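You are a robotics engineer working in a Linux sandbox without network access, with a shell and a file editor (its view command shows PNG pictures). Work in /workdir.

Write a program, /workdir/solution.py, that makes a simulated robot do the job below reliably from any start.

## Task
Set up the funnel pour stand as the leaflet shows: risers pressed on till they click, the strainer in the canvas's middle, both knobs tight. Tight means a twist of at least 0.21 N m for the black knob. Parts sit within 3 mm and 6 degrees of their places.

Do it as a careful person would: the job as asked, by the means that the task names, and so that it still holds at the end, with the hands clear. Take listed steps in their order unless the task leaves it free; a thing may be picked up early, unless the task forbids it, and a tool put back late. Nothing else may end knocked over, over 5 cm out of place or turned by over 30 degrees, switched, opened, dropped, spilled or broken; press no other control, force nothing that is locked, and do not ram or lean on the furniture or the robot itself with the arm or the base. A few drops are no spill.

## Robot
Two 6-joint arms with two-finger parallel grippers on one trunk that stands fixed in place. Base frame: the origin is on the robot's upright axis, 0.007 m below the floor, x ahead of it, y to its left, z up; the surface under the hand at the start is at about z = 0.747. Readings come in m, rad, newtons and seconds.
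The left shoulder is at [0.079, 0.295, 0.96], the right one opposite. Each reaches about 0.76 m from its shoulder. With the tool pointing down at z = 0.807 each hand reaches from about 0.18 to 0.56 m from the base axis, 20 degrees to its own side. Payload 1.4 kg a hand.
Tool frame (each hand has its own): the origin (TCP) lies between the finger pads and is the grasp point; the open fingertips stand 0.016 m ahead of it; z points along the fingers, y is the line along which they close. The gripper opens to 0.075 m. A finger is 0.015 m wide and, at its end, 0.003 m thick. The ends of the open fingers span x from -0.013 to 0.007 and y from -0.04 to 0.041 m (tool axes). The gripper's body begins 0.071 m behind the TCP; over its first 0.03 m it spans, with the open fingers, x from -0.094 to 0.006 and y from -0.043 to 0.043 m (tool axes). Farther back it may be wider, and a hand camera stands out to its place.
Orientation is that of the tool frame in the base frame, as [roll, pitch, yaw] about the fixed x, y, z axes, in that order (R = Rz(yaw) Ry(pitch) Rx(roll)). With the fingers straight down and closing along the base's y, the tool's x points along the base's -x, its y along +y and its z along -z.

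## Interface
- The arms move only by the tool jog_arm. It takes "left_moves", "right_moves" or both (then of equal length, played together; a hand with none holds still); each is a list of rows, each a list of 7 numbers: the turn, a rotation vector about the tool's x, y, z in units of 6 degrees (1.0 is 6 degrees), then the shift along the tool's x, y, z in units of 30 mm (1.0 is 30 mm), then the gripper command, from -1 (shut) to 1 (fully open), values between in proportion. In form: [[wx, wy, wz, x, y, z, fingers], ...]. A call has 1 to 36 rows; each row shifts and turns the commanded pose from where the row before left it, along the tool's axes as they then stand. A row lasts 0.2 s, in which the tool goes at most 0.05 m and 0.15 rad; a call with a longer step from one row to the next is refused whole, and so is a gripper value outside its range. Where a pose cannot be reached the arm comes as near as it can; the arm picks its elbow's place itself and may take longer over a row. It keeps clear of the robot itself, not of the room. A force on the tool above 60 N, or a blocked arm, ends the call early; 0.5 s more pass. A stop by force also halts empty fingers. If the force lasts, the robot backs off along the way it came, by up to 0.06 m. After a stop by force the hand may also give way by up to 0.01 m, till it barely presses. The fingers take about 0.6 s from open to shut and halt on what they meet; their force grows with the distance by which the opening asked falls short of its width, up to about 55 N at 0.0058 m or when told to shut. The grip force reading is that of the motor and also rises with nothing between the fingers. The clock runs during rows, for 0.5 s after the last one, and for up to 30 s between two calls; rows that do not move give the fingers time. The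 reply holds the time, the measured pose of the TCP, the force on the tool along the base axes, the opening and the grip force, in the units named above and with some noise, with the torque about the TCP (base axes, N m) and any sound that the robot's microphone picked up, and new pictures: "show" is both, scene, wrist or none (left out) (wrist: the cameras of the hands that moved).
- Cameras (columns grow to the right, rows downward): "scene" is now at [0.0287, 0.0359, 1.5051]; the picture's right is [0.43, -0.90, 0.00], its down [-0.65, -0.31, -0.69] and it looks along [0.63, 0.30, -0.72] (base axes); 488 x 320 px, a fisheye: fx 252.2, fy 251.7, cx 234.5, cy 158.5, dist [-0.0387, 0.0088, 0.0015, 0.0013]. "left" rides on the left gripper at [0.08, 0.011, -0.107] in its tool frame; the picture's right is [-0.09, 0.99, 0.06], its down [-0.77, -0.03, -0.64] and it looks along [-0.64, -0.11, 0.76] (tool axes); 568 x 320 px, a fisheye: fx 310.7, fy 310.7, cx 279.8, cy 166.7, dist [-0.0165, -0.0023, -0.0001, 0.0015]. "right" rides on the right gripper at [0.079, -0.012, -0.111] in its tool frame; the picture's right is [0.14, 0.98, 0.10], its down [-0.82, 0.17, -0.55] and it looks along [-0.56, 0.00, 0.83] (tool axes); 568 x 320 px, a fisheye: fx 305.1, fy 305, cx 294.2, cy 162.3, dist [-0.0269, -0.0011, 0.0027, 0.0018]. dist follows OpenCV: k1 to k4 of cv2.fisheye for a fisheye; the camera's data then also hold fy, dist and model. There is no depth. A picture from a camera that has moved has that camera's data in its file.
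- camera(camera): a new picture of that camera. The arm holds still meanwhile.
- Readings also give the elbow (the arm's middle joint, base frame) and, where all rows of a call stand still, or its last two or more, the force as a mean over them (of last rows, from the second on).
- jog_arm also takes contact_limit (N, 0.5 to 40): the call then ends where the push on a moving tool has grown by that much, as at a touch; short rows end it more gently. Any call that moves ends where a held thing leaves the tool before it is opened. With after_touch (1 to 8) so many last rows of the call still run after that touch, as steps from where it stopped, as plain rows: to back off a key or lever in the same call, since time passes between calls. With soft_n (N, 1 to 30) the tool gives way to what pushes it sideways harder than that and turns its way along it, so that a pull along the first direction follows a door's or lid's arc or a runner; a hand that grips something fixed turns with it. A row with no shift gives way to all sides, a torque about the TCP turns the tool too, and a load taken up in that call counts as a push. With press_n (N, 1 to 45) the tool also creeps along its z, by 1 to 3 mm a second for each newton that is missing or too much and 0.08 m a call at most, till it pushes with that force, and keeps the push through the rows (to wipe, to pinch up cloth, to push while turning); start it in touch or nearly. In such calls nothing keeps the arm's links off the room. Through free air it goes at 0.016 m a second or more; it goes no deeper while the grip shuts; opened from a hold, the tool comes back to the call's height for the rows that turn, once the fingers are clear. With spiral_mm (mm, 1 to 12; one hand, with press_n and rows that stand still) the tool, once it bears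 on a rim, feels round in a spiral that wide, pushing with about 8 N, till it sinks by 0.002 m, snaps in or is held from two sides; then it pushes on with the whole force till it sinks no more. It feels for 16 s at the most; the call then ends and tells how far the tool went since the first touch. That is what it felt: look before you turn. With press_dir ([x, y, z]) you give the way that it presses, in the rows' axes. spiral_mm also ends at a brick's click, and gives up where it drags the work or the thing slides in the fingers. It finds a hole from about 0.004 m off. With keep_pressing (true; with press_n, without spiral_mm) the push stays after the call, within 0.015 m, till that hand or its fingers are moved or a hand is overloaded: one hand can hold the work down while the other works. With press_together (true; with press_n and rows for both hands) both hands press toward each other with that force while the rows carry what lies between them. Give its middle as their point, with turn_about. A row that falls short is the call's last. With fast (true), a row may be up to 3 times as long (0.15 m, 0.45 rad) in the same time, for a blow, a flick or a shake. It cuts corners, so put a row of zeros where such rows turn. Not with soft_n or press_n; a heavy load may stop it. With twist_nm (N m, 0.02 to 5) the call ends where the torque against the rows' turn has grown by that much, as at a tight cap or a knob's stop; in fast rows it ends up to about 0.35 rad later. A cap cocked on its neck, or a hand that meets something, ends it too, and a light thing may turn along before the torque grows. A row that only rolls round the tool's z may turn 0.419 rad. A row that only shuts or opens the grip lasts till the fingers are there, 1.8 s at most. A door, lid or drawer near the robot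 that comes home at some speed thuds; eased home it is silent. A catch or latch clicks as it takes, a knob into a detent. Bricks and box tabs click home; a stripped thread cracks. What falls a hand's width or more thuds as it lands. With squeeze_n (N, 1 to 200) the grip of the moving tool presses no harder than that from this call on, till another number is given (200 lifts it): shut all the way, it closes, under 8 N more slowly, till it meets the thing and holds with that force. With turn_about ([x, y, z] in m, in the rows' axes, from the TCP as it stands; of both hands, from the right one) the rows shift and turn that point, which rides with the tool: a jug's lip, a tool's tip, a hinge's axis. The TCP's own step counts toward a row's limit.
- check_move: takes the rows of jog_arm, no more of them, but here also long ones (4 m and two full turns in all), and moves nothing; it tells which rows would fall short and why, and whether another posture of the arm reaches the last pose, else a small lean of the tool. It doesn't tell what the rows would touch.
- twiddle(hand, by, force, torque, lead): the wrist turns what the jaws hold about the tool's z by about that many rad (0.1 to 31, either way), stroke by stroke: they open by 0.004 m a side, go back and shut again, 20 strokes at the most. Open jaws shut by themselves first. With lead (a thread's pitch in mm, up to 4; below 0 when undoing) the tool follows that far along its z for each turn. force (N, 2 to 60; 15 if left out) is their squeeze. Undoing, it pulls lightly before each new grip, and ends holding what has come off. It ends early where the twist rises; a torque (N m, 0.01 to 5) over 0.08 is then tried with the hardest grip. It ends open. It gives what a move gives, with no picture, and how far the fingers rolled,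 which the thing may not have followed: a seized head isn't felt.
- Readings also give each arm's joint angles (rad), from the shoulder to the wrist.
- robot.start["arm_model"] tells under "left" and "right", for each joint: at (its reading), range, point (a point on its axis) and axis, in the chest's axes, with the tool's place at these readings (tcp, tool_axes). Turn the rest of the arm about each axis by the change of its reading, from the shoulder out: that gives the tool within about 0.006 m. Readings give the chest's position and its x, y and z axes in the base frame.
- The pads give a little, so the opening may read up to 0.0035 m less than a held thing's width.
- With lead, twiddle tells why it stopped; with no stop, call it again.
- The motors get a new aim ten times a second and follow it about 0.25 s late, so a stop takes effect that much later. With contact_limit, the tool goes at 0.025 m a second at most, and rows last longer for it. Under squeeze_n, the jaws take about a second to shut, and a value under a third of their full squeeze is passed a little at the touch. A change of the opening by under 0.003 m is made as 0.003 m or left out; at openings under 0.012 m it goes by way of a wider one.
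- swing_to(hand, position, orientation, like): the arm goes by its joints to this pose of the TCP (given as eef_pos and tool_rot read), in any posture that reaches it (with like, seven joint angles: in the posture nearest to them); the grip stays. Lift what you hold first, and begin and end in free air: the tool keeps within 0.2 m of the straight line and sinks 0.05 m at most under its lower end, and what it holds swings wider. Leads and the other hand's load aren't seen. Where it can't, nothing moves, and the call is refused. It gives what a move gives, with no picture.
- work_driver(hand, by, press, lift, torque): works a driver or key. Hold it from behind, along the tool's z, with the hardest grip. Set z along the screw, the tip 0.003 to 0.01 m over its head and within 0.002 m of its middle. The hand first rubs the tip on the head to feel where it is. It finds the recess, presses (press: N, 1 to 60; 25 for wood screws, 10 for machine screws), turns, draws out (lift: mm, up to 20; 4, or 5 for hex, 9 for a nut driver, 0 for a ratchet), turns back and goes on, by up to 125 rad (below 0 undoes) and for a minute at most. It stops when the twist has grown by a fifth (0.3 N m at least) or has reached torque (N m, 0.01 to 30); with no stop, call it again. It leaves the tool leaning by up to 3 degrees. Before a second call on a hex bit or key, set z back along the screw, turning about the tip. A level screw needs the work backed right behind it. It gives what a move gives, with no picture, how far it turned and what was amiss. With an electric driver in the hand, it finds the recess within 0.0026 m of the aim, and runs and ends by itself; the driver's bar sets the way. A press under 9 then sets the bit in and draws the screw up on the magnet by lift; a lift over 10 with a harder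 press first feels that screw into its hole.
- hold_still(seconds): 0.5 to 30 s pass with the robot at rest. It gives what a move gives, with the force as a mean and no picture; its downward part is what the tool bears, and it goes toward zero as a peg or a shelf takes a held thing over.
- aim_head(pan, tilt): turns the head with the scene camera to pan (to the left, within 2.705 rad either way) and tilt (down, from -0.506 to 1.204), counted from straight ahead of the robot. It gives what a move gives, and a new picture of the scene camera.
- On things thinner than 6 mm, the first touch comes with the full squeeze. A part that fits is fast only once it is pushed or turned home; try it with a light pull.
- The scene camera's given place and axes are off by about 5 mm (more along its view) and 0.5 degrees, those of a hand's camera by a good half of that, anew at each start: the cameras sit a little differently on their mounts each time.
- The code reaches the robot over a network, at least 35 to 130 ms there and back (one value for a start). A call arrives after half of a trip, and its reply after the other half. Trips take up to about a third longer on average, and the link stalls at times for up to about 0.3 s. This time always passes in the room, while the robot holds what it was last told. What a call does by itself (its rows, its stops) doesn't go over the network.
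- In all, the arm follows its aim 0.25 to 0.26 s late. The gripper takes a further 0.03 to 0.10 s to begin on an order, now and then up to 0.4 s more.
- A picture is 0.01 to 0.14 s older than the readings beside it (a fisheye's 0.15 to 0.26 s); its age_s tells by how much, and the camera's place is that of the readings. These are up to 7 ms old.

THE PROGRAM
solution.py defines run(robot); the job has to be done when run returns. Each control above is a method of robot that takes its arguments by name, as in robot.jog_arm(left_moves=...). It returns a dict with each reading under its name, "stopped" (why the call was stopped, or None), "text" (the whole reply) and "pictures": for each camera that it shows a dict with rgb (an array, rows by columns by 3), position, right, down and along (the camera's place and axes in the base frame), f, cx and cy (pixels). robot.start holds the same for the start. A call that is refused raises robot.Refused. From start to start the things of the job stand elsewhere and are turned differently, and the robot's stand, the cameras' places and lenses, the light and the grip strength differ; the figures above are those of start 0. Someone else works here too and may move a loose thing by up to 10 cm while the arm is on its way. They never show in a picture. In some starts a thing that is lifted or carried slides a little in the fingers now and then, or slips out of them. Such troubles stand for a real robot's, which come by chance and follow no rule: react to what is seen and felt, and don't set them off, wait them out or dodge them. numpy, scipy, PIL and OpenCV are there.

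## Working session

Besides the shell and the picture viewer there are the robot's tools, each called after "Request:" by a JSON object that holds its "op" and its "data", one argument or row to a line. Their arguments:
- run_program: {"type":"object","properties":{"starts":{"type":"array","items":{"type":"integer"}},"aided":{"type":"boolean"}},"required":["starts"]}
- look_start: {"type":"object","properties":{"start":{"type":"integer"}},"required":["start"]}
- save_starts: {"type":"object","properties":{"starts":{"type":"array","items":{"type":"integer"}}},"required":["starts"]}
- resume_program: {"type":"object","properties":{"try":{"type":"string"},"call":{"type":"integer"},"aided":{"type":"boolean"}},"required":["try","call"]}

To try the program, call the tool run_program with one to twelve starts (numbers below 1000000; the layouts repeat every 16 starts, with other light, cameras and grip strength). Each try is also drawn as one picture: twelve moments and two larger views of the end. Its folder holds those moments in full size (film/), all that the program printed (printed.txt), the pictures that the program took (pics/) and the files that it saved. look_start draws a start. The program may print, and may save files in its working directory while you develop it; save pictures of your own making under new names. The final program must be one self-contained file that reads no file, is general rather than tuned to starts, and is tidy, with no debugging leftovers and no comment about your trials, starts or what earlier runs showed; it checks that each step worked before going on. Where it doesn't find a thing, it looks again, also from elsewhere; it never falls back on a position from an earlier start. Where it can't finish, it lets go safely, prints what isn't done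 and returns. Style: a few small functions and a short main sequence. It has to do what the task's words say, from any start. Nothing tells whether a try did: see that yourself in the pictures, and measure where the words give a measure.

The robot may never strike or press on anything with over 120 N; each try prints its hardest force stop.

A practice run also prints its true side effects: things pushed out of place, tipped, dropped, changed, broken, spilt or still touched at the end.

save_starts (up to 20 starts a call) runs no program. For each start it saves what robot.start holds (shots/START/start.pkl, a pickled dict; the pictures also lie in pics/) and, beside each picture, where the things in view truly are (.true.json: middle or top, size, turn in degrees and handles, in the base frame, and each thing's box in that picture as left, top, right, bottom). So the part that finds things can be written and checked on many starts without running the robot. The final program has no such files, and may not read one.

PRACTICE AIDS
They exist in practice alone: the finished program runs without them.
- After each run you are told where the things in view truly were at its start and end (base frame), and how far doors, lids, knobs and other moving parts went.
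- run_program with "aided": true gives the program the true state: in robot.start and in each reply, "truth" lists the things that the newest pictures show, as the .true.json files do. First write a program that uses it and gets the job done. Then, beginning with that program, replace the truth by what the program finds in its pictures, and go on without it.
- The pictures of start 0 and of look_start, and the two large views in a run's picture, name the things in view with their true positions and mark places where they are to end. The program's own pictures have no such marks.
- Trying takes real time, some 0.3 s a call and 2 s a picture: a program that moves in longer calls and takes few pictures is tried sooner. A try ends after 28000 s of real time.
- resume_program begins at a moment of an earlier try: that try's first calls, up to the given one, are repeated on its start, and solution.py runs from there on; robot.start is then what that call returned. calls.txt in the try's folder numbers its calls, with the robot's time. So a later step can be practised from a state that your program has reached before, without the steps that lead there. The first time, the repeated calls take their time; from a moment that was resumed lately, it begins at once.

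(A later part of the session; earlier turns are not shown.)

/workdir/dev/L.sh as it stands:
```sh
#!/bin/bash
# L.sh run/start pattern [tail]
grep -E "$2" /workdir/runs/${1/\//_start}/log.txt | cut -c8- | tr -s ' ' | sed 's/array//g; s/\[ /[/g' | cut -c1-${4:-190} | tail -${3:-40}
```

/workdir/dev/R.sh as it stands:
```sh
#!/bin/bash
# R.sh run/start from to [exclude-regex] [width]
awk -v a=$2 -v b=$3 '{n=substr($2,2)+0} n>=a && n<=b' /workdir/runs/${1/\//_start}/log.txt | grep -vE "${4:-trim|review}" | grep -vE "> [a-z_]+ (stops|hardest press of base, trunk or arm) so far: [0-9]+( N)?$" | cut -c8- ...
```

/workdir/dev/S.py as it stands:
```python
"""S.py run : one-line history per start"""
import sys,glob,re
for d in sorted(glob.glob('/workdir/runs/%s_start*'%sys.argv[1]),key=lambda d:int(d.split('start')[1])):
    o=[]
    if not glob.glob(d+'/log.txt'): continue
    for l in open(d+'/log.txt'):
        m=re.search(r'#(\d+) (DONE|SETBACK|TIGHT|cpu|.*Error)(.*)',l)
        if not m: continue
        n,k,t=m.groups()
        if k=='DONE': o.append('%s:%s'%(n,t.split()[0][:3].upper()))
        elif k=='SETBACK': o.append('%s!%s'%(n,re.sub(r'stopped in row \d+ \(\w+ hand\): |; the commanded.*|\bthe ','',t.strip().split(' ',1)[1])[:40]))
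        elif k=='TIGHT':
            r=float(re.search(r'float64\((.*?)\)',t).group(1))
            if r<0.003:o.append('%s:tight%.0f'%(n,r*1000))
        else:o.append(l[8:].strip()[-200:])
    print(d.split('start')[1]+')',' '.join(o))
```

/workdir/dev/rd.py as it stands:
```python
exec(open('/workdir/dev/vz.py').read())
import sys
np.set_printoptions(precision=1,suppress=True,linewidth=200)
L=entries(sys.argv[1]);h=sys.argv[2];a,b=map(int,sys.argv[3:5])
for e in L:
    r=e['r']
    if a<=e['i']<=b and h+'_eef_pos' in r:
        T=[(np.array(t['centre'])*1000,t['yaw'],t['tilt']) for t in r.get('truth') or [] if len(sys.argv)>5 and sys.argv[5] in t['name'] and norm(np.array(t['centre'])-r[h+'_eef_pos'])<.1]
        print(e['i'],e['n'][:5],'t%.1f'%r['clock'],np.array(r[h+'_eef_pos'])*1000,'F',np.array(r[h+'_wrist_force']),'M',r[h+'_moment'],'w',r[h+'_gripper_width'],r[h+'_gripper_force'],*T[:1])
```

Request:
{"op": "run_program", "data": {
  "starts": [1,2,4,7,11,13,14,22,16,26,31,28],
  "aided": true
}}

```text
start 1: the program ran to its end; ended at 2953 s after 1675 calls; force stops 0; side effects: none; picture: runs/056_start1/film.png
truly, at the start (base frame, m): drip pan middle [0.449, -0.011, 0.755], turned -84.0 degrees; primed canvas middle [0.558, 0.295, 0.783], turned -59.0 degrees; pink strainer middle [0.336, -0.405, 0.75], turned -5.0 degrees; square post middle [0.231, 0.208, 0.748], turned 91.0 degrees; square post middle [0.433, 0.294, 0.748], turned 85.0 degrees; oak bridge middle [0.292, 0.024, 0.757], turned 94.0 degrees; purple funnel middle [0.457, -0.293, 0.771], turned 121.0 degrees; white funnel middle [0.362, -0.317, 0.771], turned -126.0 degrees; teal funnel middle [0.279, -0.271, 0.771], turned -99.0 degrees; yellow riser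 middle [0.674, -0.313, 0.753], turned 117.0 degrees; yellow riser middle [0.378, -0.241, 0.753], turned 19.0 degrees; yellow riser middle [0.615, -0.202, 0.753], turned 173.0 degrees; yellow riser middle [0.321, -0.166, 0.753], turned -106.0 degrees; black knob middle [0.279, -0.438, 0.746], turned -90.0 degrees; black knob middle [0.468, -0.424, 0.746], turned -11.0 degrees; wooden trestle middle [0.292, 0.024, 0.745], turned -86.0 degrees
truly, at the end (base frame, m): drip pan middle [0.449, -0.011, 0.755], turned -84.0 degrees; primed canvas middle [0.449, -0.01, 0.785], turned -84.0 degrees; pink strainer middle [0.447, -0.01, 0.806], turned -105.0 degrees; square post middle [0.435, 0.114, 0.817], turned -86.0 degrees; square post middle [0.462, -0.135, 0.817], turned 95.0 degrees; oak bridge middle [0.449, -0.01, 0.876], turned 96.0 degrees; purple funnel middle [0.443, 0.047, 0.886], turned 6.0 degrees; white funnel middle [0.449, -0.009, 0.886], turned -63.0 degrees; teal funnel middle [0.455, -0.066, 0.886], turned -92.0 degrees; black knob middle [0.435, 0.114, 0.889], turned -37.0 degrees; black knob middle [0.462, -0.135, 0.889], turned 120.0 degrees; white box lid flap middle [0.331, 0.804, 0.739], turned to 0.0 degrees (shut 90.0, open 0.0)
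truly, parts that move: white box lid flap turns from 90 (shut) to 0 (open) degrees: 0 at the start, 0 to 0 on the way, 0 at the end
The stand is set up.

start 2: the program ran to its end; ended at 4601 s after 2509 calls; force stops 0; side effects: none; picture: runs/056_start2/film.png
truly, at the start (base frame, m): drip pan middle [0.591, 0.04, 0.766], turned 88.0 degrees; primed canvas middle [0.595, 0.316, 0.794], turned 83.0 degrees; pink strainer middle [0.535, -0.452, 0.762], turned 41.0 degrees; square post middle [0.399, 0.198, 0.759], turned 81.0 degrees; square post middle [0.538, 0.314, 0.759], turned 81.0 degrees; oak bridge middle [0.416, -0.071, 0.768], turned 76.0 degrees; purple funnel middle [0.41, -0.302, 0.782], turned 19.0 degrees; white funnel middle [0.723, -0.312, 0.782], turned -8.0 degrees; teal funnel middle [0.341, -0.282, 0.782], turned -96.0 degrees; yellow riser middle [0.504, -0.305, 0.764], turned 62.0 degrees; yellow riser middle [0.7, -0.214, 0.764], turned -128.0 degrees; yellow riser middle [0.499, -0.378, 0.764], turned -177.0 degrees; yellow riser middle [0.405, -0.43, 0.764], turned -156.0 degrees; black knob middle [0.518, -0.212, 0.757], turned -149.0 degrees; black knob middle [0.325, -0.182, 0.757], turned -24.0 degrees; wooden trestle middle [0.43, -0.064, 0.756], turned -96.0 degrees
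truly, at the end (base frame, m): drip pan middle [0.59, 0.04, 0.766], turned 88.0 degrees; primed canvas middle [0.59, 0.041, 0.796], turned 88.0 degrees; pink strainer middle [0.59, 0.041, 0.817], turned 13.0 degrees; square post middle [0.596, 0.165, 0.828], turned -5.0 degrees; square post middle [0.585, -0.084, 0.828], turned 85.0 degrees; oak bridge middle [0.59, 0.041, 0.887], turned 88.0 degrees; purple funnel middle [0.626, -0.008, 0.838], turned -64.0 degrees; white funnel middle [0.723, -0.312, 0.782], turned -8.0 degrees; teal funnel middle [0.341, -0.282, 0.782], turned -96.0 degrees; yellow riser middle [0.631, -0.003, 0.777], turned -96.0 degrees; yellow riser middle [0.547, 0.0, 0.777], turned -138.0 degrees; yellow riser middle [0.55, 0.084, 0.777], turned 178.0 degrees; black knob middle [0.585, -0.084, 0.9], turned -21.0 degrees; black knob middle [0.596, 0.165, 0.9], turned 70.0 degrees; wooden trestle middle [0.43, -0.064, 0.756], turned -96.0 degrees; funnel stand middle [0.587, -0.304, 0.767], turned -94.0 degrees
TimeoutError: cap

start 4: the program ran to its end; ended at 1346 s after 707 calls; force stops 0; side effects: none; picture: runs/056_start4/film.png
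truly, at the start (base frame, m): drip pan middle [0.543, -0.017, 0.75], turned 83.0 degrees; primed canvas middle [0.704, 0.252, 0.778], turned -161.0 degrees; pink strainer middle [0.307, -0.466, 0.746], turned -124.0 degrees; square post middle [0.363, 0.271, 0.743], turned 63.0 degrees; square post middle [0.486, 0.334, 0.743], turned 70.0 degrees; oak bridge middle [0.376, -0.089, 0.752], turned -78.0 degrees; purple funnel middle [0.624, -0.238, 0.766], turned -16.0 degrees; white funnel middle [0.467, -0.29, 0.766], turned 77.0 degrees; teal funnel middle [0.694, -0.446, 0.766], turned -32.0 degrees; yellow riser middle [0.34, -0.362, 0.748], turned -14.0 degrees; yellow riser middle [0.375, -0.471, 0.748], turned 127.0 degrees; yellow riser middle [0.649, -0.344, 0.748], turned -115.0 degrees; yellow riser middle [0.363, -0.271, 0.748], turned -116.0 degrees; black knob middle [0.457, -0.21, 0.741], turned 65.0 degrees; black knob middle [0.42, -0.352, 0.741], turned 145.0 degrees; wooden trestle middle [0.373, -0.072, 0.74], turned -85.0 degrees
truly, at the end (base frame, m): drip pan middle [0.518, -0.015, 0.75], turned 85.0 degrees; primed canvas middle [0.484, -0.036, 0.781], turned 163.0 degrees; pink strainer middle [0.307, -0.466, 0.746], turned -124.0 degrees; square post middle [0.363, 0.271, 0.743], turned 63.0 degrees; square post middle [0.486, 0.334, 0.743], turned 70.0 degrees; oak bridge middle [0.375, -0.089, 0.752], turned -78.0 degrees; purple funnel middle [0.624, -0.238, 0.766], turned -16.0 degrees; white funnel middle [0.467, -0.29, 0.766], turned 77.0 degrees; teal funnel middle [0.694, -0.446, 0.766], turned -32.0 degrees; yellow riser middle [0.48, 0.03, 0.761], turned 10.0 degrees; yellow riser middle [0.564, 0.023, 0.761], turned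 93.0 degrees; black knob middle [0.457, -0.21, 0.741], turned 65.0 degrees; black knob middle [0.42, -0.352, 0.741], turned 145.0 degrees
Not finished: the canvas isn't in its place. Not in place: canvas, bridge, strainer, purple funnel, teal funnel, post, post, white funnel, knob, knob.

start 7: the program ran to its end; ended at 3467 s after 2026 calls; force stops 0; side effects: none; picture: runs/056_start7/film.png
truly, at the start (base frame, m): drip pan middle [0.558, -0.061, 0.757], turned -79.0 degrees; primed canvas middle [0.666, 0.205, 0.785], turned 89.0 degrees; pink strainer middle [0.35, -0.337, 0.753], turned -108.0 degrees; square post middle [0.418, 0.196, 0.75], turned 93.0 degrees; square post middle [0.531, 0.243, 0.75], turned 71.0 degrees; oak bridge middle [0.373, -0.093, 0.759], turned 96.0 degrees; purple funnel middle [0.516, -0.508, 0.773], turned -156.0 degrees; white funnel middle [0.726, -0.514, 0.773], turned 167.0 degrees; teal funnel middle [0.513, -0.421, 0.773], turned 135.0 degrees; yellow riser middle [0.485, -0.35, 0.755], turned 63.0 degrees; yellow riser middle [0.418, -0.521, 0.755], turned -104.0 degrees; yellow riser middle [0.69, -0.257, 0.755], turned 108.0 degrees; yellow riser middle [0.44, -0.25, 0.755], turned -90.0 degrees; black knob middle [0.762, -0.432, 0.748], turned -148.0 degrees; black knob middle [0.426, -0.336, 0.748], turned -18.0 degrees
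truly, at the end (base frame, m): drip pan middle [0.558, -0.061, 0.757], turned -79.0 degrees; primed canvas middle [0.558, -0.06, 0.787], turned 101.0 degrees; pink strainer middle [0.558, -0.061, 0.808], turned 150.0 degrees; square post middle [0.582, -0.184, 0.819], turned 9.0 degrees; square post middle [0.536, 0.062, 0.819], turned 8.0 degrees; oak bridge middle [0.559, -0.061, 0.878], turned 101.0 degrees; purple funnel middle [0.549, -0.006, 0.888], turned -131.0 degrees; white funnel middle [0.559, -0.061, 0.888], turned -80.0 degrees; teal funnel middle [0.569, -0.116, 0.888], turned -138.0 degrees; black knob middle [0.536, 0.062, 0.891], turned -59.0 degrees; black knob middle [0.582, -0.184, 0.891], turned 60.0 degrees
truly, parts that move: white box right lid wing turns from 90 (shut) to 0 (open) degrees: 0 at the start, 0 to 0 on the way, 0 at the end
The stand is set up.

start 11: the program ran to its end; ended at 3170 s after 1755 calls; force stops 0; side effects: none; picture: runs/056_start11/film.png
truly, at the start (base frame, m): drip pan middle [0.4, 0.108, 0.748], turned -87.0 degrees; primed canvas middle [0.421, 0.383, 0.776], turned -73.0 degrees; pink strainer middle [0.608, -0.076, 0.744], turned 9.0 degrees; square post middle [0.271, 0.455, 0.741], turned 95.0 degrees; square post middle [0.339, 0.372, 0.741], turned 67.0 degrees; oak bridge middle [0.249, 0.152, 0.75], turned 96.0 degrees; purple funnel middle [0.684, -0.239, 0.764], turned 61.0 degrees; white funnel middle [0.597, -0.271, 0.764], turned 69.0 degrees; teal funnel middle [0.391, -0.309, 0.764], turned 156.0 degrees; yellow riser middle [0.227, -0.249, 0.746], turned 167.0 degrees; yellow riser middle [0.354, -0.215, 0.746], turned -54.0 degrees; yellow riser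 middle [0.3, -0.267, 0.746], turned -93.0 degrees; yellow riser middle [0.578, -0.141, 0.746], turned 125.0 degrees; black knob middle [0.375, -0.124, 0.739], turned 169.0 degrees; black knob middle [0.265, -0.145, 0.739], turned -38.0 degrees; funnel stand middle [0.466, -0.174, 0.749], turned -117.0 degrees
truly, at the end (base frame, m): drip pan middle [0.401, 0.107, 0.748], turned -87.0 degrees; primed canvas middle [0.402, 0.106, 0.778], turned -87.0 degrees; pink strainer middle [0.402, 0.106, 0.799], turned 128.0 degrees; square post middle [0.407, -0.018, 0.81], turned 91.0 degrees; square post middle [0.395, 0.232, 0.81], turned -90.0 degrees; oak bridge middle [0.401, 0.107, 0.869], turned 93.0 degrees; purple funnel middle [0.398, 0.162, 0.879], turned -42.0 degrees; white funnel middle [0.401, 0.108, 0.879], turned 93.0 degrees; teal funnel middle [0.404, 0.052, 0.879], turned -24.0 degrees; black knob middle [0.407, -0.018, 0.882], turned -45.0 degrees; black knob middle [0.395, 0.232, 0.882], turned -100.0 degrees; wooden rest middle [0.42, 0.389, 0.756], turned -75.0 degrees
The stand is set up.

start 13: the program ran to its end; ended at 2745 s after 1603 calls; force stops 0; side effects: none; picture: runs/056_start13/film.png
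truly, at the start (base frame, m): drip pan middle [0.454, 0.026, 0.753], turned 90.0 degrees; primed canvas middle [0.447, 0.299, 0.781], turned 157.0 degrees; pink strainer middle [0.417, -0.364, 0.748], turned -3.0 degrees; square post middle [0.235, 0.307, 0.746], turned 90.0 degrees; square post middle [0.324, 0.354, 0.746], turned 51.0 degrees; oak bridge middle [0.282, 0.082, 0.755], turned 82.0 degrees; purple funnel middle [0.234, -0.371, 0.769], turned -70.0 degrees; white funnel middle [0.282, -0.45, 0.769], turned -6.0 degrees; teal funnel middle [0.588, -0.267, 0.769], turned 159.0 degrees; yellow riser middle [0.381, -0.259, 0.751], turned 99.0 degrees; yellow riser middle [0.231, -0.295, 0.751], turned 11.0 degrees; yellow riser middle [0.605, -0.168, 0.751], turned -114.0 degrees; yellow riser middle [0.249, -0.199, 0.751], turned 29.0 degrees; black knob middle [0.287, -0.364, 0.744], turned -8.0 degrees; black knob middle [0.296, -0.178, 0.744], turned 123.0 degrees; wooden rest middle [0.456, 0.304, 0.761], turned -106.0 degrees
truly, at the end (base frame, m): drip pan middle [0.454, 0.026, 0.753], turned 90.0 degrees; primed canvas middle [0.453, 0.026, 0.782], turned 90.0 degrees; pink strainer middle [0.452, 0.028, 0.803], turned -107.0 degrees; square post middle [0.453, -0.099, 0.815], turned 87.0 degrees; square post middle [0.455, 0.151, 0.815], turned -92.0 degrees; oak bridge middle [0.454, 0.027, 0.874], turned 90.0 degrees; purple funnel middle [0.453, -0.028, 0.884], turned 52.0 degrees; white funnel middle [0.454, 0.028, 0.884], turned -24.0 degrees; teal funnel middle [0.454, 0.084, 0.884], turned -125.0 degrees; black knob middle [0.453, -0.099, 0.887], turned 26.0 degrees; black knob middle [0.455, 0.151, 0.887], turned -56.0 degrees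; white box lid flap middle [0.369, 0.835, 0.737], turned to 0.0 degrees (shut 90.0, open 0.0)
truly, parts that move: white box lid flap turns from 90 (shut) to 0 (open) degrees: 0 at the start, 0 to 0 on the way, 0 at the end
The stand is set up.

start 14: the program ran to its end; ended at 2698 s after 1502 calls; force stops 0; side effects: none; picture: runs/056_start14/film.png
truly, at the start (base frame, m): drip pan middle [0.458, 0.031, 0.751], turned 76.0 degrees; primed canvas middle [0.51, 0.323, 0.779], turned 79.0 degrees; pink strainer middle [0.395, -0.275, 0.746], turned -174.0 degrees; square post middle [0.284, 0.239, 0.744], turned 70.0 degrees; square post middle [0.392, 0.333, 0.744], turned 83.0 degrees; oak bridge middle [0.281, -0.003, 0.753], turned 99.0 degrees; purple funnel middle [0.636, -0.226, 0.767], turned 1.0 degrees; white funnel middle [0.523, -0.379, 0.767], turned -164.0 degrees; teal funnel middle [0.383, -0.184, 0.767], turned -177.0 degrees; yellow riser middle [0.237, -0.297, 0.749], turned -103.0 degrees; yellow riser middle [0.267, -0.408, 0.749], turned -25.0 degrees; yellow riser middle [0.213, -0.203, 0.749], turned 113.0 degrees; yellow riser middle [0.348, -0.378, 0.749], turned -20.0 degrees; black knob middle [0.213, -0.345, 0.742], turned 131.0 degrees; black knob middle [0.585, -0.33, 0.742], turned -145.0 degrees; wooden trestle middle [0.274, -0.018, 0.741], turned -83.0 degrees
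truly, at the end (base frame, m): drip pan middle [0.459, 0.03, 0.751], turned 76.0 degrees; primed canvas middle [0.459, 0.03, 0.78], turned -14.0 degrees; pink strainer middle [0.459, 0.029, 0.801], turned -142.0 degrees; square post middle [0.43, -0.091, 0.813], turned -16.0 degrees; square post middle [0.489, 0.151, 0.813], turned -106.0 degrees; oak bridge middle [0.46, 0.03, 0.872], turned 77.0 degrees; purple funnel middle [0.447, -0.025, 0.882], turned 78.0 degrees; white funnel middle [0.46, 0.03, 0.882], turned 167.0 degrees; teal funnel middle [0.474, 0.084, 0.882], turned 72.0 degrees; black knob middle [0.49, 0.151, 0.885], turned 36.0 degrees; black knob middle [0.431, -0.091, 0.885], turned -10.0 degrees
truly, parts that move: white box lid flap turns from 90 (shut) to 0 (open) degrees: 0 at the start, 0 to 0 on the way, 0 at the end
The stand is set up.

start 22: the program ran to its end; ended at 3012 s after 1644 calls; force stops 0; side effects: none; picture: runs/056_start22/film.png
truly, at the start (base frame, m): drip pan middle [0.497, 0.251, 0.755], turned -73.0 degrees; primed canvas middle [0.429, 0.474, 0.783], turned 162.0 degrees; pink strainer middle [0.337, 0.158, 0.751], turned 151.0 degrees; square post middle [0.255, 0.431, 0.748], turned 124.0 degrees; square post middle [0.328, 0.46, 0.748], turned 106.0 degrees; oak bridge middle [0.242, 0.217, 0.757], turned 96.0 degrees; purple funnel middle [0.432, -0.133, 0.771], turned 145.0 degrees; white funnel middle [0.303, -0.143, 0.771], turned 90.0 degrees; teal funnel middle [0.319, 0.26, 0.771], turned -114.0 degrees; yellow riser middle [0.498, -0.251, 0.753], turned -39.0 degrees; yellow riser middle [0.269, 0.014, 0.753], turned -21.0 degrees; yellow riser middle [0.345,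 -0.058, 0.753], turned 179.0 degrees; yellow riser middle [0.645, -0.116, 0.753], turned 124.0 degrees; black knob middle [0.346, -0.215, 0.746], turned 56.0 degrees; black knob middle [0.627, -0.218, 0.746], turned 22.0 degrees; wooden trestle middle [0.23, 0.219, 0.745], turned -82.0 degrees
truly, at the end (base frame, m): drip pan middle [0.497, 0.251, 0.755], turned -73.0 degrees; primed canvas middle [0.498, 0.25, 0.785], turned 107.0 degrees; pink strainer middle [0.499, 0.25, 0.806], turned 63.0 degrees; square post middle [0.461, 0.37, 0.817], turned -75.0 degrees; square post middle [0.534, 0.132, 0.817], turned 14.0 degrees; oak bridge middle [0.498, 0.251, 0.877], turned -73.0 degrees; purple funnel middle [0.482, 0.305, 0.887], turned 135.0 degrees; white funnel middle [0.498, 0.251, 0.887], turned -75.0 degrees; teal funnel middle [0.515, 0.197, 0.887], turned 130.0 degrees; black knob middle [0.535, 0.132, 0.889], turned 88.0 degrees; black knob middle [0.462, 0.37, 0.89], turned 84.0 degrees; wooden rest middle [0.419, 0.475, 0.763], turned -89.0 degrees; wooden trestle middle [0.23, 0.219, 0.745], turned -82.0 degrees
The stand is set up.

start 16: the program ran to its end; ended at 3243 s after 1930 calls; force stops 0; side effects: none; picture: runs/056_start16/film.png
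truly, at the start (base frame, m): drip pan middle [0.502, 0.194, 0.764], turned -89.0 degrees; primed canvas middle [0.49, 0.463, 0.792], turned 92.0 degrees; pink strainer middle [0.385, -0.297, 0.759], turned 6.0 degrees; square post middle [0.297, 0.467, 0.757], turned 98.0 degrees; square post middle [0.368, 0.439, 0.757], turned 109.0 degrees; oak bridge middle [0.304, 0.207, 0.766], turned 100.0 degrees; purple funnel middle [0.641, -0.045, 0.78], turned 94.0 degrees; white funnel middle [0.32, -0.197, 0.78], turned -167.0 degrees; teal funnel middle [0.493, -0.074, 0.761], turned 157.0 degrees; yellow riser middle [0.426, -0.023, 0.762], turned 141.0 degrees; yellow riser middle [0.395, -0.203, 0.762], turned 76.0 degrees; yellow riser middle [0.287, -0.062, 0.762], turned -94.0 degrees; yellow riser middle [0.486, -0.21, 0.762], turned -49.0 degrees; black knob middle [0.3, 0.02, 0.755], turned -145.0 degrees; black knob middle [0.346, -0.016, 0.755], turned 168.0 degrees; wooden trestle middle [0.304, 0.207, 0.754], turned -90.0 degrees
truly, at the end (base frame, m): drip pan middle [0.502, 0.194, 0.764], turned -89.0 degrees; primed canvas middle [0.502, 0.194, 0.793], turned 91.0 degrees; pink strainer middle [0.502, 0.194, 0.814], turned 150.0 degrees; square post middle [0.5, 0.319, 0.825], turned -92.0 degrees; square post middle [0.503, 0.069, 0.825], turned -91.0 degrees; oak bridge middle [0.502, 0.193, 0.885], turned -89.0 degrees; purple funnel middle [0.501, 0.25, 0.895], turned -2.0 degrees; white funnel middle [0.503, 0.193, 0.895], turned -74.0 degrees; teal funnel middle [0.504, 0.138, 0.895], turned 30.0 degrees; black knob middle [0.503, 0.069, 0.898], turned 50.0 degrees; black knob middle [0.5, 0.319, 0.898], turned -130.0 degrees; wooden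 rest middle [0.461, 0.46, 0.772], turned -91.0 degrees; wooden trestle middle [0.304, 0.207, 0.754], turned -90.0 degrees
The stand is set up.

start 26: the program ran to its end; ended at 1685 s after 941 calls; force stops 0; side effects: none; picture: runs/056_start26/film.png
truly, at the start (base frame, m): drip pan middle [0.562, 0.045, 0.763], turned -77.0 degrees; primed canvas middle [0.524, 0.308, 0.791], turned 154.0 degrees; pink strainer middle [0.361, -0.388, 0.759], turned 162.0 degrees; square post middle [0.293, 0.295, 0.756], turned 88.0 degrees; square post middle [0.372, 0.342, 0.756], turned 78.0 degrees; oak bridge middle [0.34, 0.035, 0.765], turned 102.0 degrees; purple funnel middle [0.467, -0.296, 0.779], turned 180.0 degrees; white funnel middle [0.479, -0.376, 0.779], turned -49.0 degrees; teal funnel middle [0.704, -0.355, 0.779], turned 154.0 degrees; yellow riser middle [0.67, -0.213, 0.761], turned 55.0 degrees; yellow riser middle [0.351, -0.223, 0.761], turned -176.0 degrees; yellow riser middle [0.458, -0.206, 0.761], turned -100.0 degrees; yellow riser middle [0.412, -0.24, 0.761], turned 44.0 degrees; black knob middle [0.533, -0.382, 0.754], turned -92.0 degrees; black knob middle [0.775, -0.248, 0.754], turned 174.0 degrees; wooden trestle middle [0.328, 0.023, 0.753], turned -93.0 degrees
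truly, at the end (base frame, m): drip pan middle [0.553, 0.042, 0.763], turned -76.0 degrees; primed canvas middle [0.553, 0.043, 0.793], turned 104.0 degrees; pink strainer middle [0.553, 0.043, 0.814], turned 133.0 degrees; square post middle [0.523, 0.163, 0.825], turned -76.0 degrees; square post middle [0.584, -0.079, 0.825], turned 14.0 degrees; oak bridge middle [0.409, 0.038, 0.751], turned 92.0 degrees; purple funnel middle [0.38, -0.318, 0.761], turned 153.0 degrees; white funnel middle [0.479, -0.376, 0.779], turned -49.0 degrees; teal funnel middle [0.704, -0.355, 0.779], turned 154.0 degrees; black knob middle [0.533, -0.382, 0.754], turned -92.0 degrees; black knob middle [0.775, -0.248, 0.754], turned 174.0 degrees; white box lid flap middle [0.332, 0.824, 0.747], turned to 0.0 degrees (shut 90.0, open 0.0)
truly, parts that move: white box lid flap turns from 90 (shut) to 0 (open) degrees: 0 at the start, 0 to 0 on the way, 0 at the end; white box right lid wing turns from 90 (shut) to 0 (open) degrees: 0 at the start, 0 to 0 on the way, 0 at the end
Not finished: the bridge isn't in its place. Not in place: bridge, purple funnel, teal funnel, white funnel, knob, knob.

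start 31: the program ran to its end; ended at 2833 s after 1639 calls; force stops 0; side effects: none; picture: runs/056_start31/film.png
truly, at the start (base frame, m): drip pan middle [0.47, 0.082, 0.76], turned -97.0 degrees; primed canvas middle [0.441, 0.348, 0.788], turned -98.0 degrees; pink strainer middle [0.633, -0.049, 0.756], turned -64.0 degrees; square post middle [0.259, 0.31, 0.753], turned 86.0 degrees; square post middle [0.305, 0.296, 0.753], turned 95.0 degrees; oak bridge middle [0.296, 0.061, 0.762], turned 83.0 degrees; purple funnel middle [0.607, -0.219, 0.776], turned -94.0 degrees; white funnel middle [0.498, -0.13, 0.776], turned -71.0 degrees; teal funnel middle [0.555, -0.403, 0.776], turned -118.0 degrees; yellow riser middle [0.433, -0.154, 0.758], turned -157.0 degrees; yellow riser middle [0.27, -0.382, 0.758], turned -130.0 degrees; yellow riser middle [0.645, -0.334, 0.758], turned 93.0 degrees; yellow riser middle [0.442, -0.335, 0.758], turned -156.0 degrees; black knob middle [0.355, -0.256, 0.751], turned -59.0 degrees; black knob middle [0.36, -0.327, 0.751], turned -3.0 degrees; wooden trestle middle [0.282, 0.061, 0.75], turned -90.0 degrees
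truly, at the end (base frame, m): drip pan middle [0.47, 0.082, 0.76], turned -97.0 degrees; primed canvas middle [0.469, 0.081, 0.79], turned 173.0 degrees; pink strainer middle [0.469, 0.082, 0.811], turned -57.0 degrees; square post middle [0.455, -0.042, 0.822], turned -99.0 degrees; square post middle [0.487, 0.206, 0.822], turned -100.0 degrees; oak bridge middle [0.471, 0.083, 0.881], turned 83.0 degrees; purple funnel middle [0.479, 0.138, 0.891], turned -49.0 degrees; white funnel middle [0.472, 0.083, 0.891], turned -67.0 degrees; teal funnel middle [0.465, 0.027, 0.891], turned -81.0 degrees; black knob middle [0.487, 0.206, 0.894], turned -88.0 degrees; black knob middle [0.455, -0.042, 0.894], turned 64.0 degrees; wooden rest middle [0.442, 0.335, 0.768], turned -40.0 degrees; white box lid flap middle [0.314, 0.832, 0.744], turned to 0.0 degrees (shut 90.0, open 0.0)
truly, parts that move: white box lid flap turns from 90 (shut) to 0 (open) degrees: 0 at the start, 0 to 0 on the way, 0 at the end
The stand is set up.

start 28: the program ran to its end; ended at 3805 s after 2208 calls; force stops 0; side effects: none; picture: runs/056_start28/film.png
truly, at the start (base frame, m): drip pan middle [0.555, -0.07, 0.765], turned -90.0 degrees; primed canvas middle [0.568, 0.187, 0.793], turned 110.0 degrees; pink strainer middle [0.723, -0.341, 0.76], turned -39.0 degrees; square post middle [0.401, 0.225, 0.758], turned 85.0 degrees; square post middle [0.463, 0.251, 0.758], turned 97.0 degrees; oak bridge middle [0.389, -0.007, 0.767], turned -98.0 degrees; purple funnel middle [0.498, -0.511, 0.781], turned 8.0 degrees; white funnel middle [0.307, -0.472, 0.781], turned 80.0 degrees; teal funnel middle [0.308, -0.154, 0.781], turned 167.0 degrees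; yellow riser middle [0.311, -0.222, 0.763], turned -10.0 degrees; yellow riser middle [0.378, -0.285, 0.763], turned -85.0 degrees; yellow riser middle [0.474, -0.365, 0.763], turned -48.0 degrees; yellow riser middle [0.64, -0.519, 0.763], turned -57.0 degrees; black knob middle [0.466, -0.281, 0.756], turned -63.0 degrees; black knob middle [0.311, -0.371, 0.756], turned 144.0 degrees; wooden trestle middle [0.407, -0.005, 0.755], turned -86.0 degrees
truly, at the end (base frame, m): drip pan middle [0.516, -0.114, 0.782], turned -105.0 degrees; primed canvas middle [0.515, -0.11, 0.811], turned 75.0 degrees; pink strainer middle [0.512, -0.081, 0.829], turned 60.0 degrees; square post middle [0.544, 0.018, 0.835], turned -105.0 degrees; square post middle [0.483, -0.22, 0.88], turned 73.0 degrees; oak bridge middle [0.512, -0.089, 0.915], turned -104.0 degrees; purple funnel middle [0.422, -0.417, 0.763], turned -167.0 degrees; white funnel middle [0.307, -0.472, 0.781], turned 80.0 degrees; teal funnel middle [0.308, -0.154, 0.781], turned 167.0 degrees; yellow riser middle [0.485, -0.062, 0.786], turned -5.0 degrees; yellow riser middle [0.545, -0.164, 0.798], turned 28.0 degrees; yellow riser middle [0.464, -0.143, 0.794], turned -29.0 degrees; black knob middle [0.48, -0.206, 0.951], turned -61.0 degrees; black knob middle [0.54, 0.033, 0.906], turned 65.0 degrees
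truly, parts that move: white box lid flap turns from 90 (shut) to 0 (open) degrees: 0 at the start, 0 to 0 on the way, 0 at the end
Not finished: the purple funnel isn't in its place. Not in place: purple funnel, teal funnel, white funnel.
```

```bash
cd /workdir && python3 dev/S.py 056 | cut -c1-900
```

```text
1) 156:RIS 290:RIS 420:RIS 495:RIS 549:tight-2 575:CAN 636:STR 749:POS 774!fingers missed post 876:POS 947:BRI 1125:KNO 1523:KNO 1578:PUR 1624:WHI 1673:TEA 1675 cpu 184 MB 228
2) 283:RIS 404:RIS 504:RIS 633:RIS 674:CAN 720:STR 819:POS 948:POS 1034:BRI 1430:KNO 1814:KNO 2018!funnel purple funnel isn't to be found 2117!funnel purple funnel isn't to be found 2218!funnel purple funnel isn't to be found 2320!funnel purple funnel isn't to be found 2417!funnel purple funnel isn't to be found 7, in run / line 1681, in install / line 1640, in bring / line 993, in locate / line 981, in hunt / line 925, in look_at / line 1747, in look / line 805, in look / line 1734, in call TimeoutError: cap 2510 cpu 405 MB 226
4) 190:RIS 283:RIS 327!riser isn't where it was seen 377:RIS 517:RIS 595!canvas isn't where it was seen 612!canvas isn't where it was seen 629!canvas isn't where it was seen 651!canvas isn't where it was seen 668!canvas isn't where it was seen 685!canvas isn't where it was seen 702!canvas isn't where it was seen 707 cpu 134 MB 194
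7) 215:RIS 301:RIS 386:RIS 407!fingers missed riser 497:RIS 544:CAN 628:STR 749:POS 816:POS 880:BRI 1243:KNO 1334!fingers missed knob 1742:KNO 1804:PUR 1813!funnel white funnel isn't where it was s 1827!funnel white funnel isn't where it was s 1841!funnel white funnel isn't where it was s 1855!funnel white funnel isn't where it was s 1949:WHI 2024:TEA 2026 cpu 183 MB 231
11) 277:RIS 369:RIS 466:RIS 481!fingers missed riser 604:RIS 647:CAN 769:STR 906:POS 940:tight-2 980:POS 1051:BRI 1223:KNO 1562:KNO 1645:PUR 1699:WHI 1753:TEA 1755 cpu 226 MB 225
13) 171:RIS 251:RIS 347:RIS 494:RIS 537:CAN 602:STR 664:POS 692!held thing left tool 812:POS 868:BRI 1057:KNO 1394:KNO 1483:PUR 1540:WHI 1601:TEA 1603 cpu 165 MB 208
14) 49:tight1 53:tight1 190:RIS 340:RIS 435:RIS 583:RIS 627:CAN 684:STR 743:POS 843:POS 911:BRI 1143:KNO 1343:KNO 1396:PUR 1449:WHI 1500:TEA 1502 cpu 194 MB 194
16) 260:RIS 362:RIS 456:RIS 557:RIS 600:CAN 675:STR 766:POS 834:POS 898:BRI 1140:KNO 1349!knob doesn't get over its place 1468!knob doesn't get over its place 1694:KNO 1781:PUR 1884:WHI 1928:TEA 1930 cpu 212 MB 196
22) 162:RIS 274:RIS 384:RIS 563:RIS 606:CAN 663:STR 752:POS 845:POS 948:BRI 1255:KNO 1489:KNO 1541:PUR 1593:WHI 1642:TEA 1644 cpu 189 MB 196
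26) 189:RIS 304:RIS 385:RIS 500:RIS 549:CAN 595:STR 690!held thing left tool 796:POS 858:POS 876!held thing left tool 888!no hand can bring bridge to its place 896!no hand can bring bridge to its place 904!no hand can bring bridge to its place 912!no hand can bring bridge to its place 920!no hand can bring bridge to its place 928!no hand can bring bridge to its place 936!no hand can bring bridge to its place 941 cpu 158 MB 194
28) 186:RIS 278:RIS 361:RIS 523:RIS 567:CAN 653:STR 715:POS 856:POS 1000:BRI 1390:KNO 1644:KNO 1814:tight-2 1878!funnel fingers missed purple funnel 1912:tight0 1942:tight-3 1969:tight1 1972:tight2 2029!funnel stand isn't where it was seen 2045!funnel stand isn't where it was seen 2092!funnel stand isn't where it was seen 2108!funnel stand isn't where it was seen 2168!funnel stand isn't where it was seen 2184!funnel stand isn't where it was seen 2208 cpu 223 MB 284
31) 185:RIS 268:RIS 378:RIS 521:RIS 572:CAN 622:STR 717:POS 880:POS 954:BRI 1178:KNO 1425:KNO 1476!funnel held thing left tool 1534:PUR 1588:WHI 1637:TEA 1639 cpu 179 MB 196
```

```bash
cd /workdir && for s in 1 2 4 7 11 13 14 22 16 26 31 28; do echo "== $s"; dev/L.sh 056/$s "hooked" 12 200 | sed -E 's/ yaw [-0-9]+ ERR \[[^]]*\]//; s/hooked TRUE//' | awk '{printf "%s\n",$0}' | tail -n +3 | head -3; done
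```

```text
== 1
#526  [0.2 2. 49.5] tilt 10 0.023 [-6.4 -1.6 -9.9] [0. 0.]
#528  [7.3 -6.8 42.5] tilt 6 0.000 [3.2 5.2 4.3] [0. 0.]
#563  [-0.5 14.1 61.5] tilt 28 0.017 [-7.7 1.3 -10. ] [0. 0.]
== 2
#664  [0.1 -4. 55.5] tilt 17 0.019 [-10.9 3.7 -21.1] [0. 0.]
#666  [1. 0. 38.5] tilt 0 0.000 [3.8 -2.3 7.5] [-1. 0.]
== 4
#560  [-0.7 -2.1 53.5] tilt 15 0.019 [-10.4 2.3 -18.1] [0. 0.]
#561  [-1.9 9.9 58.5] tilt 11 0.019 [-5.3 -0.5 -19. ] [-25. 2.]
#562  [-12.7 7.9 58.5] tilt 11 0.019 [-6.8 7.1 -18.3] [-25. 2.]
== 7
#534  [-2.8 1.6 44.5] tilt 6 0.024 [-2.7 -2.5 -1.9] [0. 0.]
#536  [-1. 0.2 38.5] tilt 0 0.000 [4.6 4.6 1.2] [0. 0.]
== 11
#639  [1.1 0.9 38.5] tilt 0 0.000 [-8.3 -9.2 1.9] [1. -1.]
== 13
#527  [-2. -1. 46.5] tilt 8 0.023 [-4.9 0.8 -4.1] [0. 0.]
#529  [-0. 1. 37.5] tilt 0 0.000 [-2.6 1.1 3.4] [0. 0.]
== 14
#617  [-1. -0.2 44.5] tilt 7 0.020 [0.4 -1.1 -1. ] [0. 0.]
#619  [-1. -0.2 37.5] tilt 0 0.000 [-7.3 -1.5 -3.1] [0. 0.]
== 22
#598  [1.2 0.7 38.5] tilt 0 0.001 [-0.7 -7.6 1.8] [0. 0.]
== 16
#592  [0.1 3. 41.5] tilt 4 0.001 [2.2 -2. -2.6] [0. 0.]
== 26
#539  [2.6 2.5 51.5] tilt 13 0.019 [-6.5 -2.7 -12.5] [0. 0.]
#541  [-1. 0.2 38.5] tilt 0 0.000 [5.9 -0. 5.6] [-9. -3.]
== 31
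#562  [1.9 1.2 45.5] tilt 6 0.022 [-4. 1.8 -0.4] [0. 0.]
#564  [1.1 -0.9 38.5] tilt 0 0.000 [1.9 1.1 4.4] [0. 0.]
== 28
#557  [-0. 1. 49.5] tilt 10 0.021 [-4.5 3.5 -7.8] [0. 0.]
#559  [-1. 0. 38.5] tilt 0 0.000 [-3.4 0.7 1.4] [-1. 0.]
```

```bash
cd /workdir && dev/R.sh 056/4 520 600 "review|cross|anchor|trim" 220; python3 dev/rd.py 056_start4 left 555 565 canvas | cut -c1-190; ls runs/056_start4/pics | sed -n '1,400p' | tail -32 | tr '\n' ' '
```

```text
#522 locate canvas 0.648 (([0.3, 0.1, 1. ]), ([-0., -0., 1.]))
#522 plan canvas take [inf 10.8] put [26.9 26.9] total 38.450 spot 0 arm 1 grip 24 11.156 [0.9 0.3 -0.3] [0.9 -0.1 -0.4] [0.5 0. 0.8]
#526 refit canvas 0.691 [3.1 11.3 -0.1 3.3 -1.7 -10.5]
#529 refit canvas 0.685 [0.2 -2.5 0.2 1. -1.4 -9.1]
#532 at grasp [-0.6 0.9 0.6 -4.1 -1.3 -1.1]
#533 gripped 0.017 0.017
#535 plan canvas take [inf 0.] put [26.9 26.9] total 27.526 spot 0 arm 1 grip 30 0.000 [0.8 0.3 -0.6] [0.9 -0.1 -0.4] [0.5 0. 0.8]
#535 SNAP holding canvas
#537 watch 80 2 1.355 2.311 0.709
#540 side 0.614 [14.2 1. -5.5 17.5 16.2 8.2]
#541 line [-17.6 3.1 36.3 -14.5 11.4 -15.3]
#548 side 0.615 [9.8 1.8 -3.6 5.6 -11.9 8.8]
#549 line [3.7 -2.1 12.5 9. -12.9 2.9]
#552 side 0.612 [10.5 0.6 -3.7 6. -1.3 9.2]
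#553 line [-1.5 -1.2 19.1 1.6 9. -13.1]
#556 down TRUE [-1.6 -11.3 61.5] tilt 24 yaw 88 ERR [1.6 -0.5 -0.2]
#558 hooked TRUE [0.1 -9.1 59.5] tilt 23 yaw 89 ERR [0.5 -0.8 0.6] 0.017 [-5.7 -0.1 -8.7] [0. 0.]
#559 hooked TRUE [-1.3 -6.2 58.5] tilt 20 yaw 90 ERR [-0.1 0.4 -0.2] 0.017 [-8.7 2.7 -16.6] [0. 0.]
#560 hooked TRUE [-0.7 -2.1 53.5] tilt 15 yaw 89 ERR [-0.1 3.2 -5.6] 0.019 [-10.4 2.3 -18.1] [0. 0.]
#561 hooked TRUE [-1.9 9.9 58.5] tilt 11 yaw 81 ERR [4.8 31.2 -9.1] 0.019 [-5.3 -0.5 -19. ] [-25. 2.]
#562 hooked TRUE [-12.7 7.9 58.5] tilt 11 yaw 79 ERR [5.5 31.2 -10.2] 0.019 [-6.8 7.1 -18.3] [-25. 2.]
#570 check canvas 0.104 0.193 22.671 [3.3 22. 0.3 -3.7 3. 4.4] TRUE [-23.9 32. 39.5] tilt 13 yaw 78 ERR [33.3 -60.5 -4.1]
#573 check canvas 0.070 0.223 22.343 [-4.9 20.8 1.2 0.3 9.2 9.9] TRUE [-23.9 32. 39.5] tilt 13 yaw 78 ERR [33.7 -59.7 -3.2]
#576 check canvas 0.065 0.246 27.337 [-9. -15. 0.2 -1.6 14. -96.7] TRUE [-23.9 32. 39.5] tilt 13 yaw 78 ERR [33.3 -59.7 -3.8]
#581 stand 0.473 0.473 [-1. 2.4 -2.4 -0.9 0.4 7.2] False
#584 locate canvas 0.448 (([-61.1, -25.2, 4.7]), ([-0., -0., 1.]))
#587 locate canvas 0.376 (([-3.8, -5.3, 11.7]), ([-0., 0., 1.]))
#590 locate canvas 0.457 (([1.3, 3.1, -9.2]), ([-0., 0., 1.]))
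#590 plan canvas take [12.7 12.6] put [27.7 27.8] total 40.396 spot 0 arm 1 grip 25 12.611 [0.8 -0.2 -0.5] [0.9 -0.1 -0.5] [0.4 0. 0.8]
#595 refit canvas 0.216 [-1.2 9.1 3.8 -5.1 -11.5 22.6]
#595 SETBACK canvas the canvas isn't where it was seen
#600 stand 0.537 0.537 [-1. 2.5 -2.7 0. 3.8 8.2] False
555 jog_a t1018.2 [506.4   8.  819.2] F [-2.1 -0.1  2.8] M [-0.01, -0.05, -0.07] w 0.0166 27.3 (array([555., -19., 805.]), 172.0, 24)
556 jog_a t1019.6 [505.4   7.  817. ] F [-2.1  0.5  2.5] M [-0.08, -0.07, 0.05] w 0.0166 27.5 (array([554., -20., 803.]), 171.0, 24)
557 jog_a t1021.0 [505.6   7.  817.3] F [-1.4  0.3 -1.3] M [-0.01, 0.01, 0.03] w 0.0168 6.3 (array([553., -19., 802.]), 172.0, 24)
558 jog_a t1023.4 [501.5   6.1 813.6] F [ 2.1 -0.6  4.4] M [0.04, 0.03, -0.09] w 0.0168 6.4 (array([552., -18., 801.]), 172.0, 23)
559 jog_a t1025.8 [496.4   3.9 809.2] F [ 2.5 -0.3  3.5] M [0.15, -0.08, -0.08] w 0.0168 6.5 (array([549., -19., 800.]), 173.0, 20)
560 jog_a t1028.5 [489.8   5.2 799. ] F [5.2 0.4 3.1] M [0.08, -0.21, -0.19] w 0.0189 6.8 (array([545., -18., 795.]), 172.0, 15)
561 jog_a t1031.9 [450.6  12.1 801.6] F [ 4.2 -2.  -4. ] M [0.19, -0.16, 0.11] w 0.0195 7.5 (array([508., -16., 800.]), 166.0, 11)
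562 jog_a t1034.0 [454.    6.2 801. ] F [-3.6  1.3  6.1] M [-0.01, -0.33, 0.14] w 0.0195 7.4 (array([509., -27., 800.]), 164.0, 11)
563 jog_a t1035.4 [453.3   5.2 802.2] F [0.2 0.9 0. ] M [0.08, -0.09, -0.06] w 0.0197 7.5 (array([509., -27., 800.]), 164.0, 11)
564 jog_a t1036.6 [456.4   5.  807.1] F [ 0.2  0.1 -0.2] M [-0.05, -0.06, 0.06] w 0.0336 0.3 (array([510., -27., 799.]), 164.0, 11)
565 jog_a t1038.4 [418.7  11.6 817.4] F [ 4.5 -1.3 -6.5] M [0.1, 0.11, -0.1] w 0.0336 0.1 (array([484., -36., 781.]), 163.0, 13)
702_scene.json 702_scene.png 705_right.json 705_right.png 708_right.json 708_right.png 711_right.json 711_right.png 714_right.json 714_right.png 719_scene.json 719_scene.png 722_right.json 722_right.png 725_right.json 725_right.png 728_right.json 728_right.png 731_right.json 731_right.png 736_scene.json 736_scene.png 739_right.json 739_right.png 742_right.json 742_right.png 745_right.json 745_right.png 748_right.json 748_right.png 753_scene.json 753_scene.png 
```

```bash
cd /workdir && dev/R.sh 056/13 684 694 "review|cross|anchor|trim" 170 | cut -c1-170; echo; dev/R.sh 056/26 684 691 "review|cross|anchor|trim" 170; echo; dev/R.sh 056/26 873 889 "cross|anchor|trim" 170;  echo; dev/R.sh 056/31 1470 1486 "review|cross|anchor|trim" 170; python3 dev/rd.py 056_start26 left 874 879 bridge | cut -c1-190
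```

```text
#689 at grasp [-0.7 -1.8 0.7 -3.6 -19.2 -12.6]
#690 gripped 0.024 0.020
#691 > jog_arm stopped in row 6 (left hand): the held thing left the tool
#692 SETBACK post stopped in row 6 (left hand): the held thing left the tool

#685 table 5.317 1.052
#687 at grasp [0.2 -0.6 0.6 2.6 -5.3 1.5]
#688 gripped 0.019 0.019
#689 > jog_arm stopped in row 7 (right hand): the held thing left the tool
#690 SETBACK post stopped in row 7 (right hand): the held thing left the tool

#874 hold 0.580 [-0.2 -0.3 -0.4 1.5 -0.3 6.9]
#874 plan bridge take [inf 0.] put [6.1 1.8] total 1.882 spot 0 arm 1 grip 27 0.000 [0.2 -0.2 -1. ] [0.2 -0.2 -0.9] [0.5 0.1 0.9]
#874 SNAP holding bridge
#875 > jog_arm stopped in row 5 (left hand): the held thing left the tool
#876 SETBACK bridge stopped in row 5 (left hand): the held thing left the tool
#882 stand 0.519 0.519 [2.2 -3.1 4.5 1.6 -4.5 18.3] False
#885 locate bridge 0.444 (([-27.4, 17.1, -134.3]), ([-0., -0., 1.]))
#888 locate bridge 0.639 (([-1. , -1.6, -5.5]), ([-0., 0., 1.]))
#888 plan bridge take [1.5 5. ] put [5.8 1.8] total inf spot 0 arm 0 grip 0 inf [-0. 0.7 -0.7] [0.2 -0.7 -0.7] [0.5 0.1 0.9]
#888 SETBACK bridge no hand can bring the bridge to its place

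#1473 at grasp [0.7 0. 1.1 8.8 15. -7.9]
#1474 gripped 0.046 0.045
#1475 > jog_arm stopped in row 7 (left hand): the held thing left the tool
#1476 SETBACK purple funnel stopped in row 7 (left hand): the held thing left the tool
#1482 stand 0.514 0.513 [-2.6 -3.4 -1. -0.9 -7.9 -1.9] False
#1485 locate purple funnel 0.431 (([14.4, -2.3, -50.6]), ([-0.3, 0.9, 0.3]))
875 jog_a t1559.8 [418.7  86.2 901.8] F [ 0.2  1.  -0.4] M [0.02, 0.01, 0.0] w 0.0 43.1
876 swing t1560.5 [418.6  86.2 901.8] F [ 0.2  0.1 -0.4] M [-0.03, -0.01, 0.01] w 0.0 43.1
877 swing t1561.3 [418.6  86.2 901.9] F [-0.5 -0.5  0.8] M [0.04, 0.02, -0.01] w 0.0 42.8
878 jog_a t1562.5 [418.8  86.3 902. ] F [-0.8 -0.1 -1.2] M [-0.02, 0.01, -0.04] w 0.0139 0.1
879 jog_a t1564.2 [411.1  97.9 939.5] F [-0.4 -1.  -3.4] M [0.01, -0.06, 0.11] w 0.0139 0.1
```

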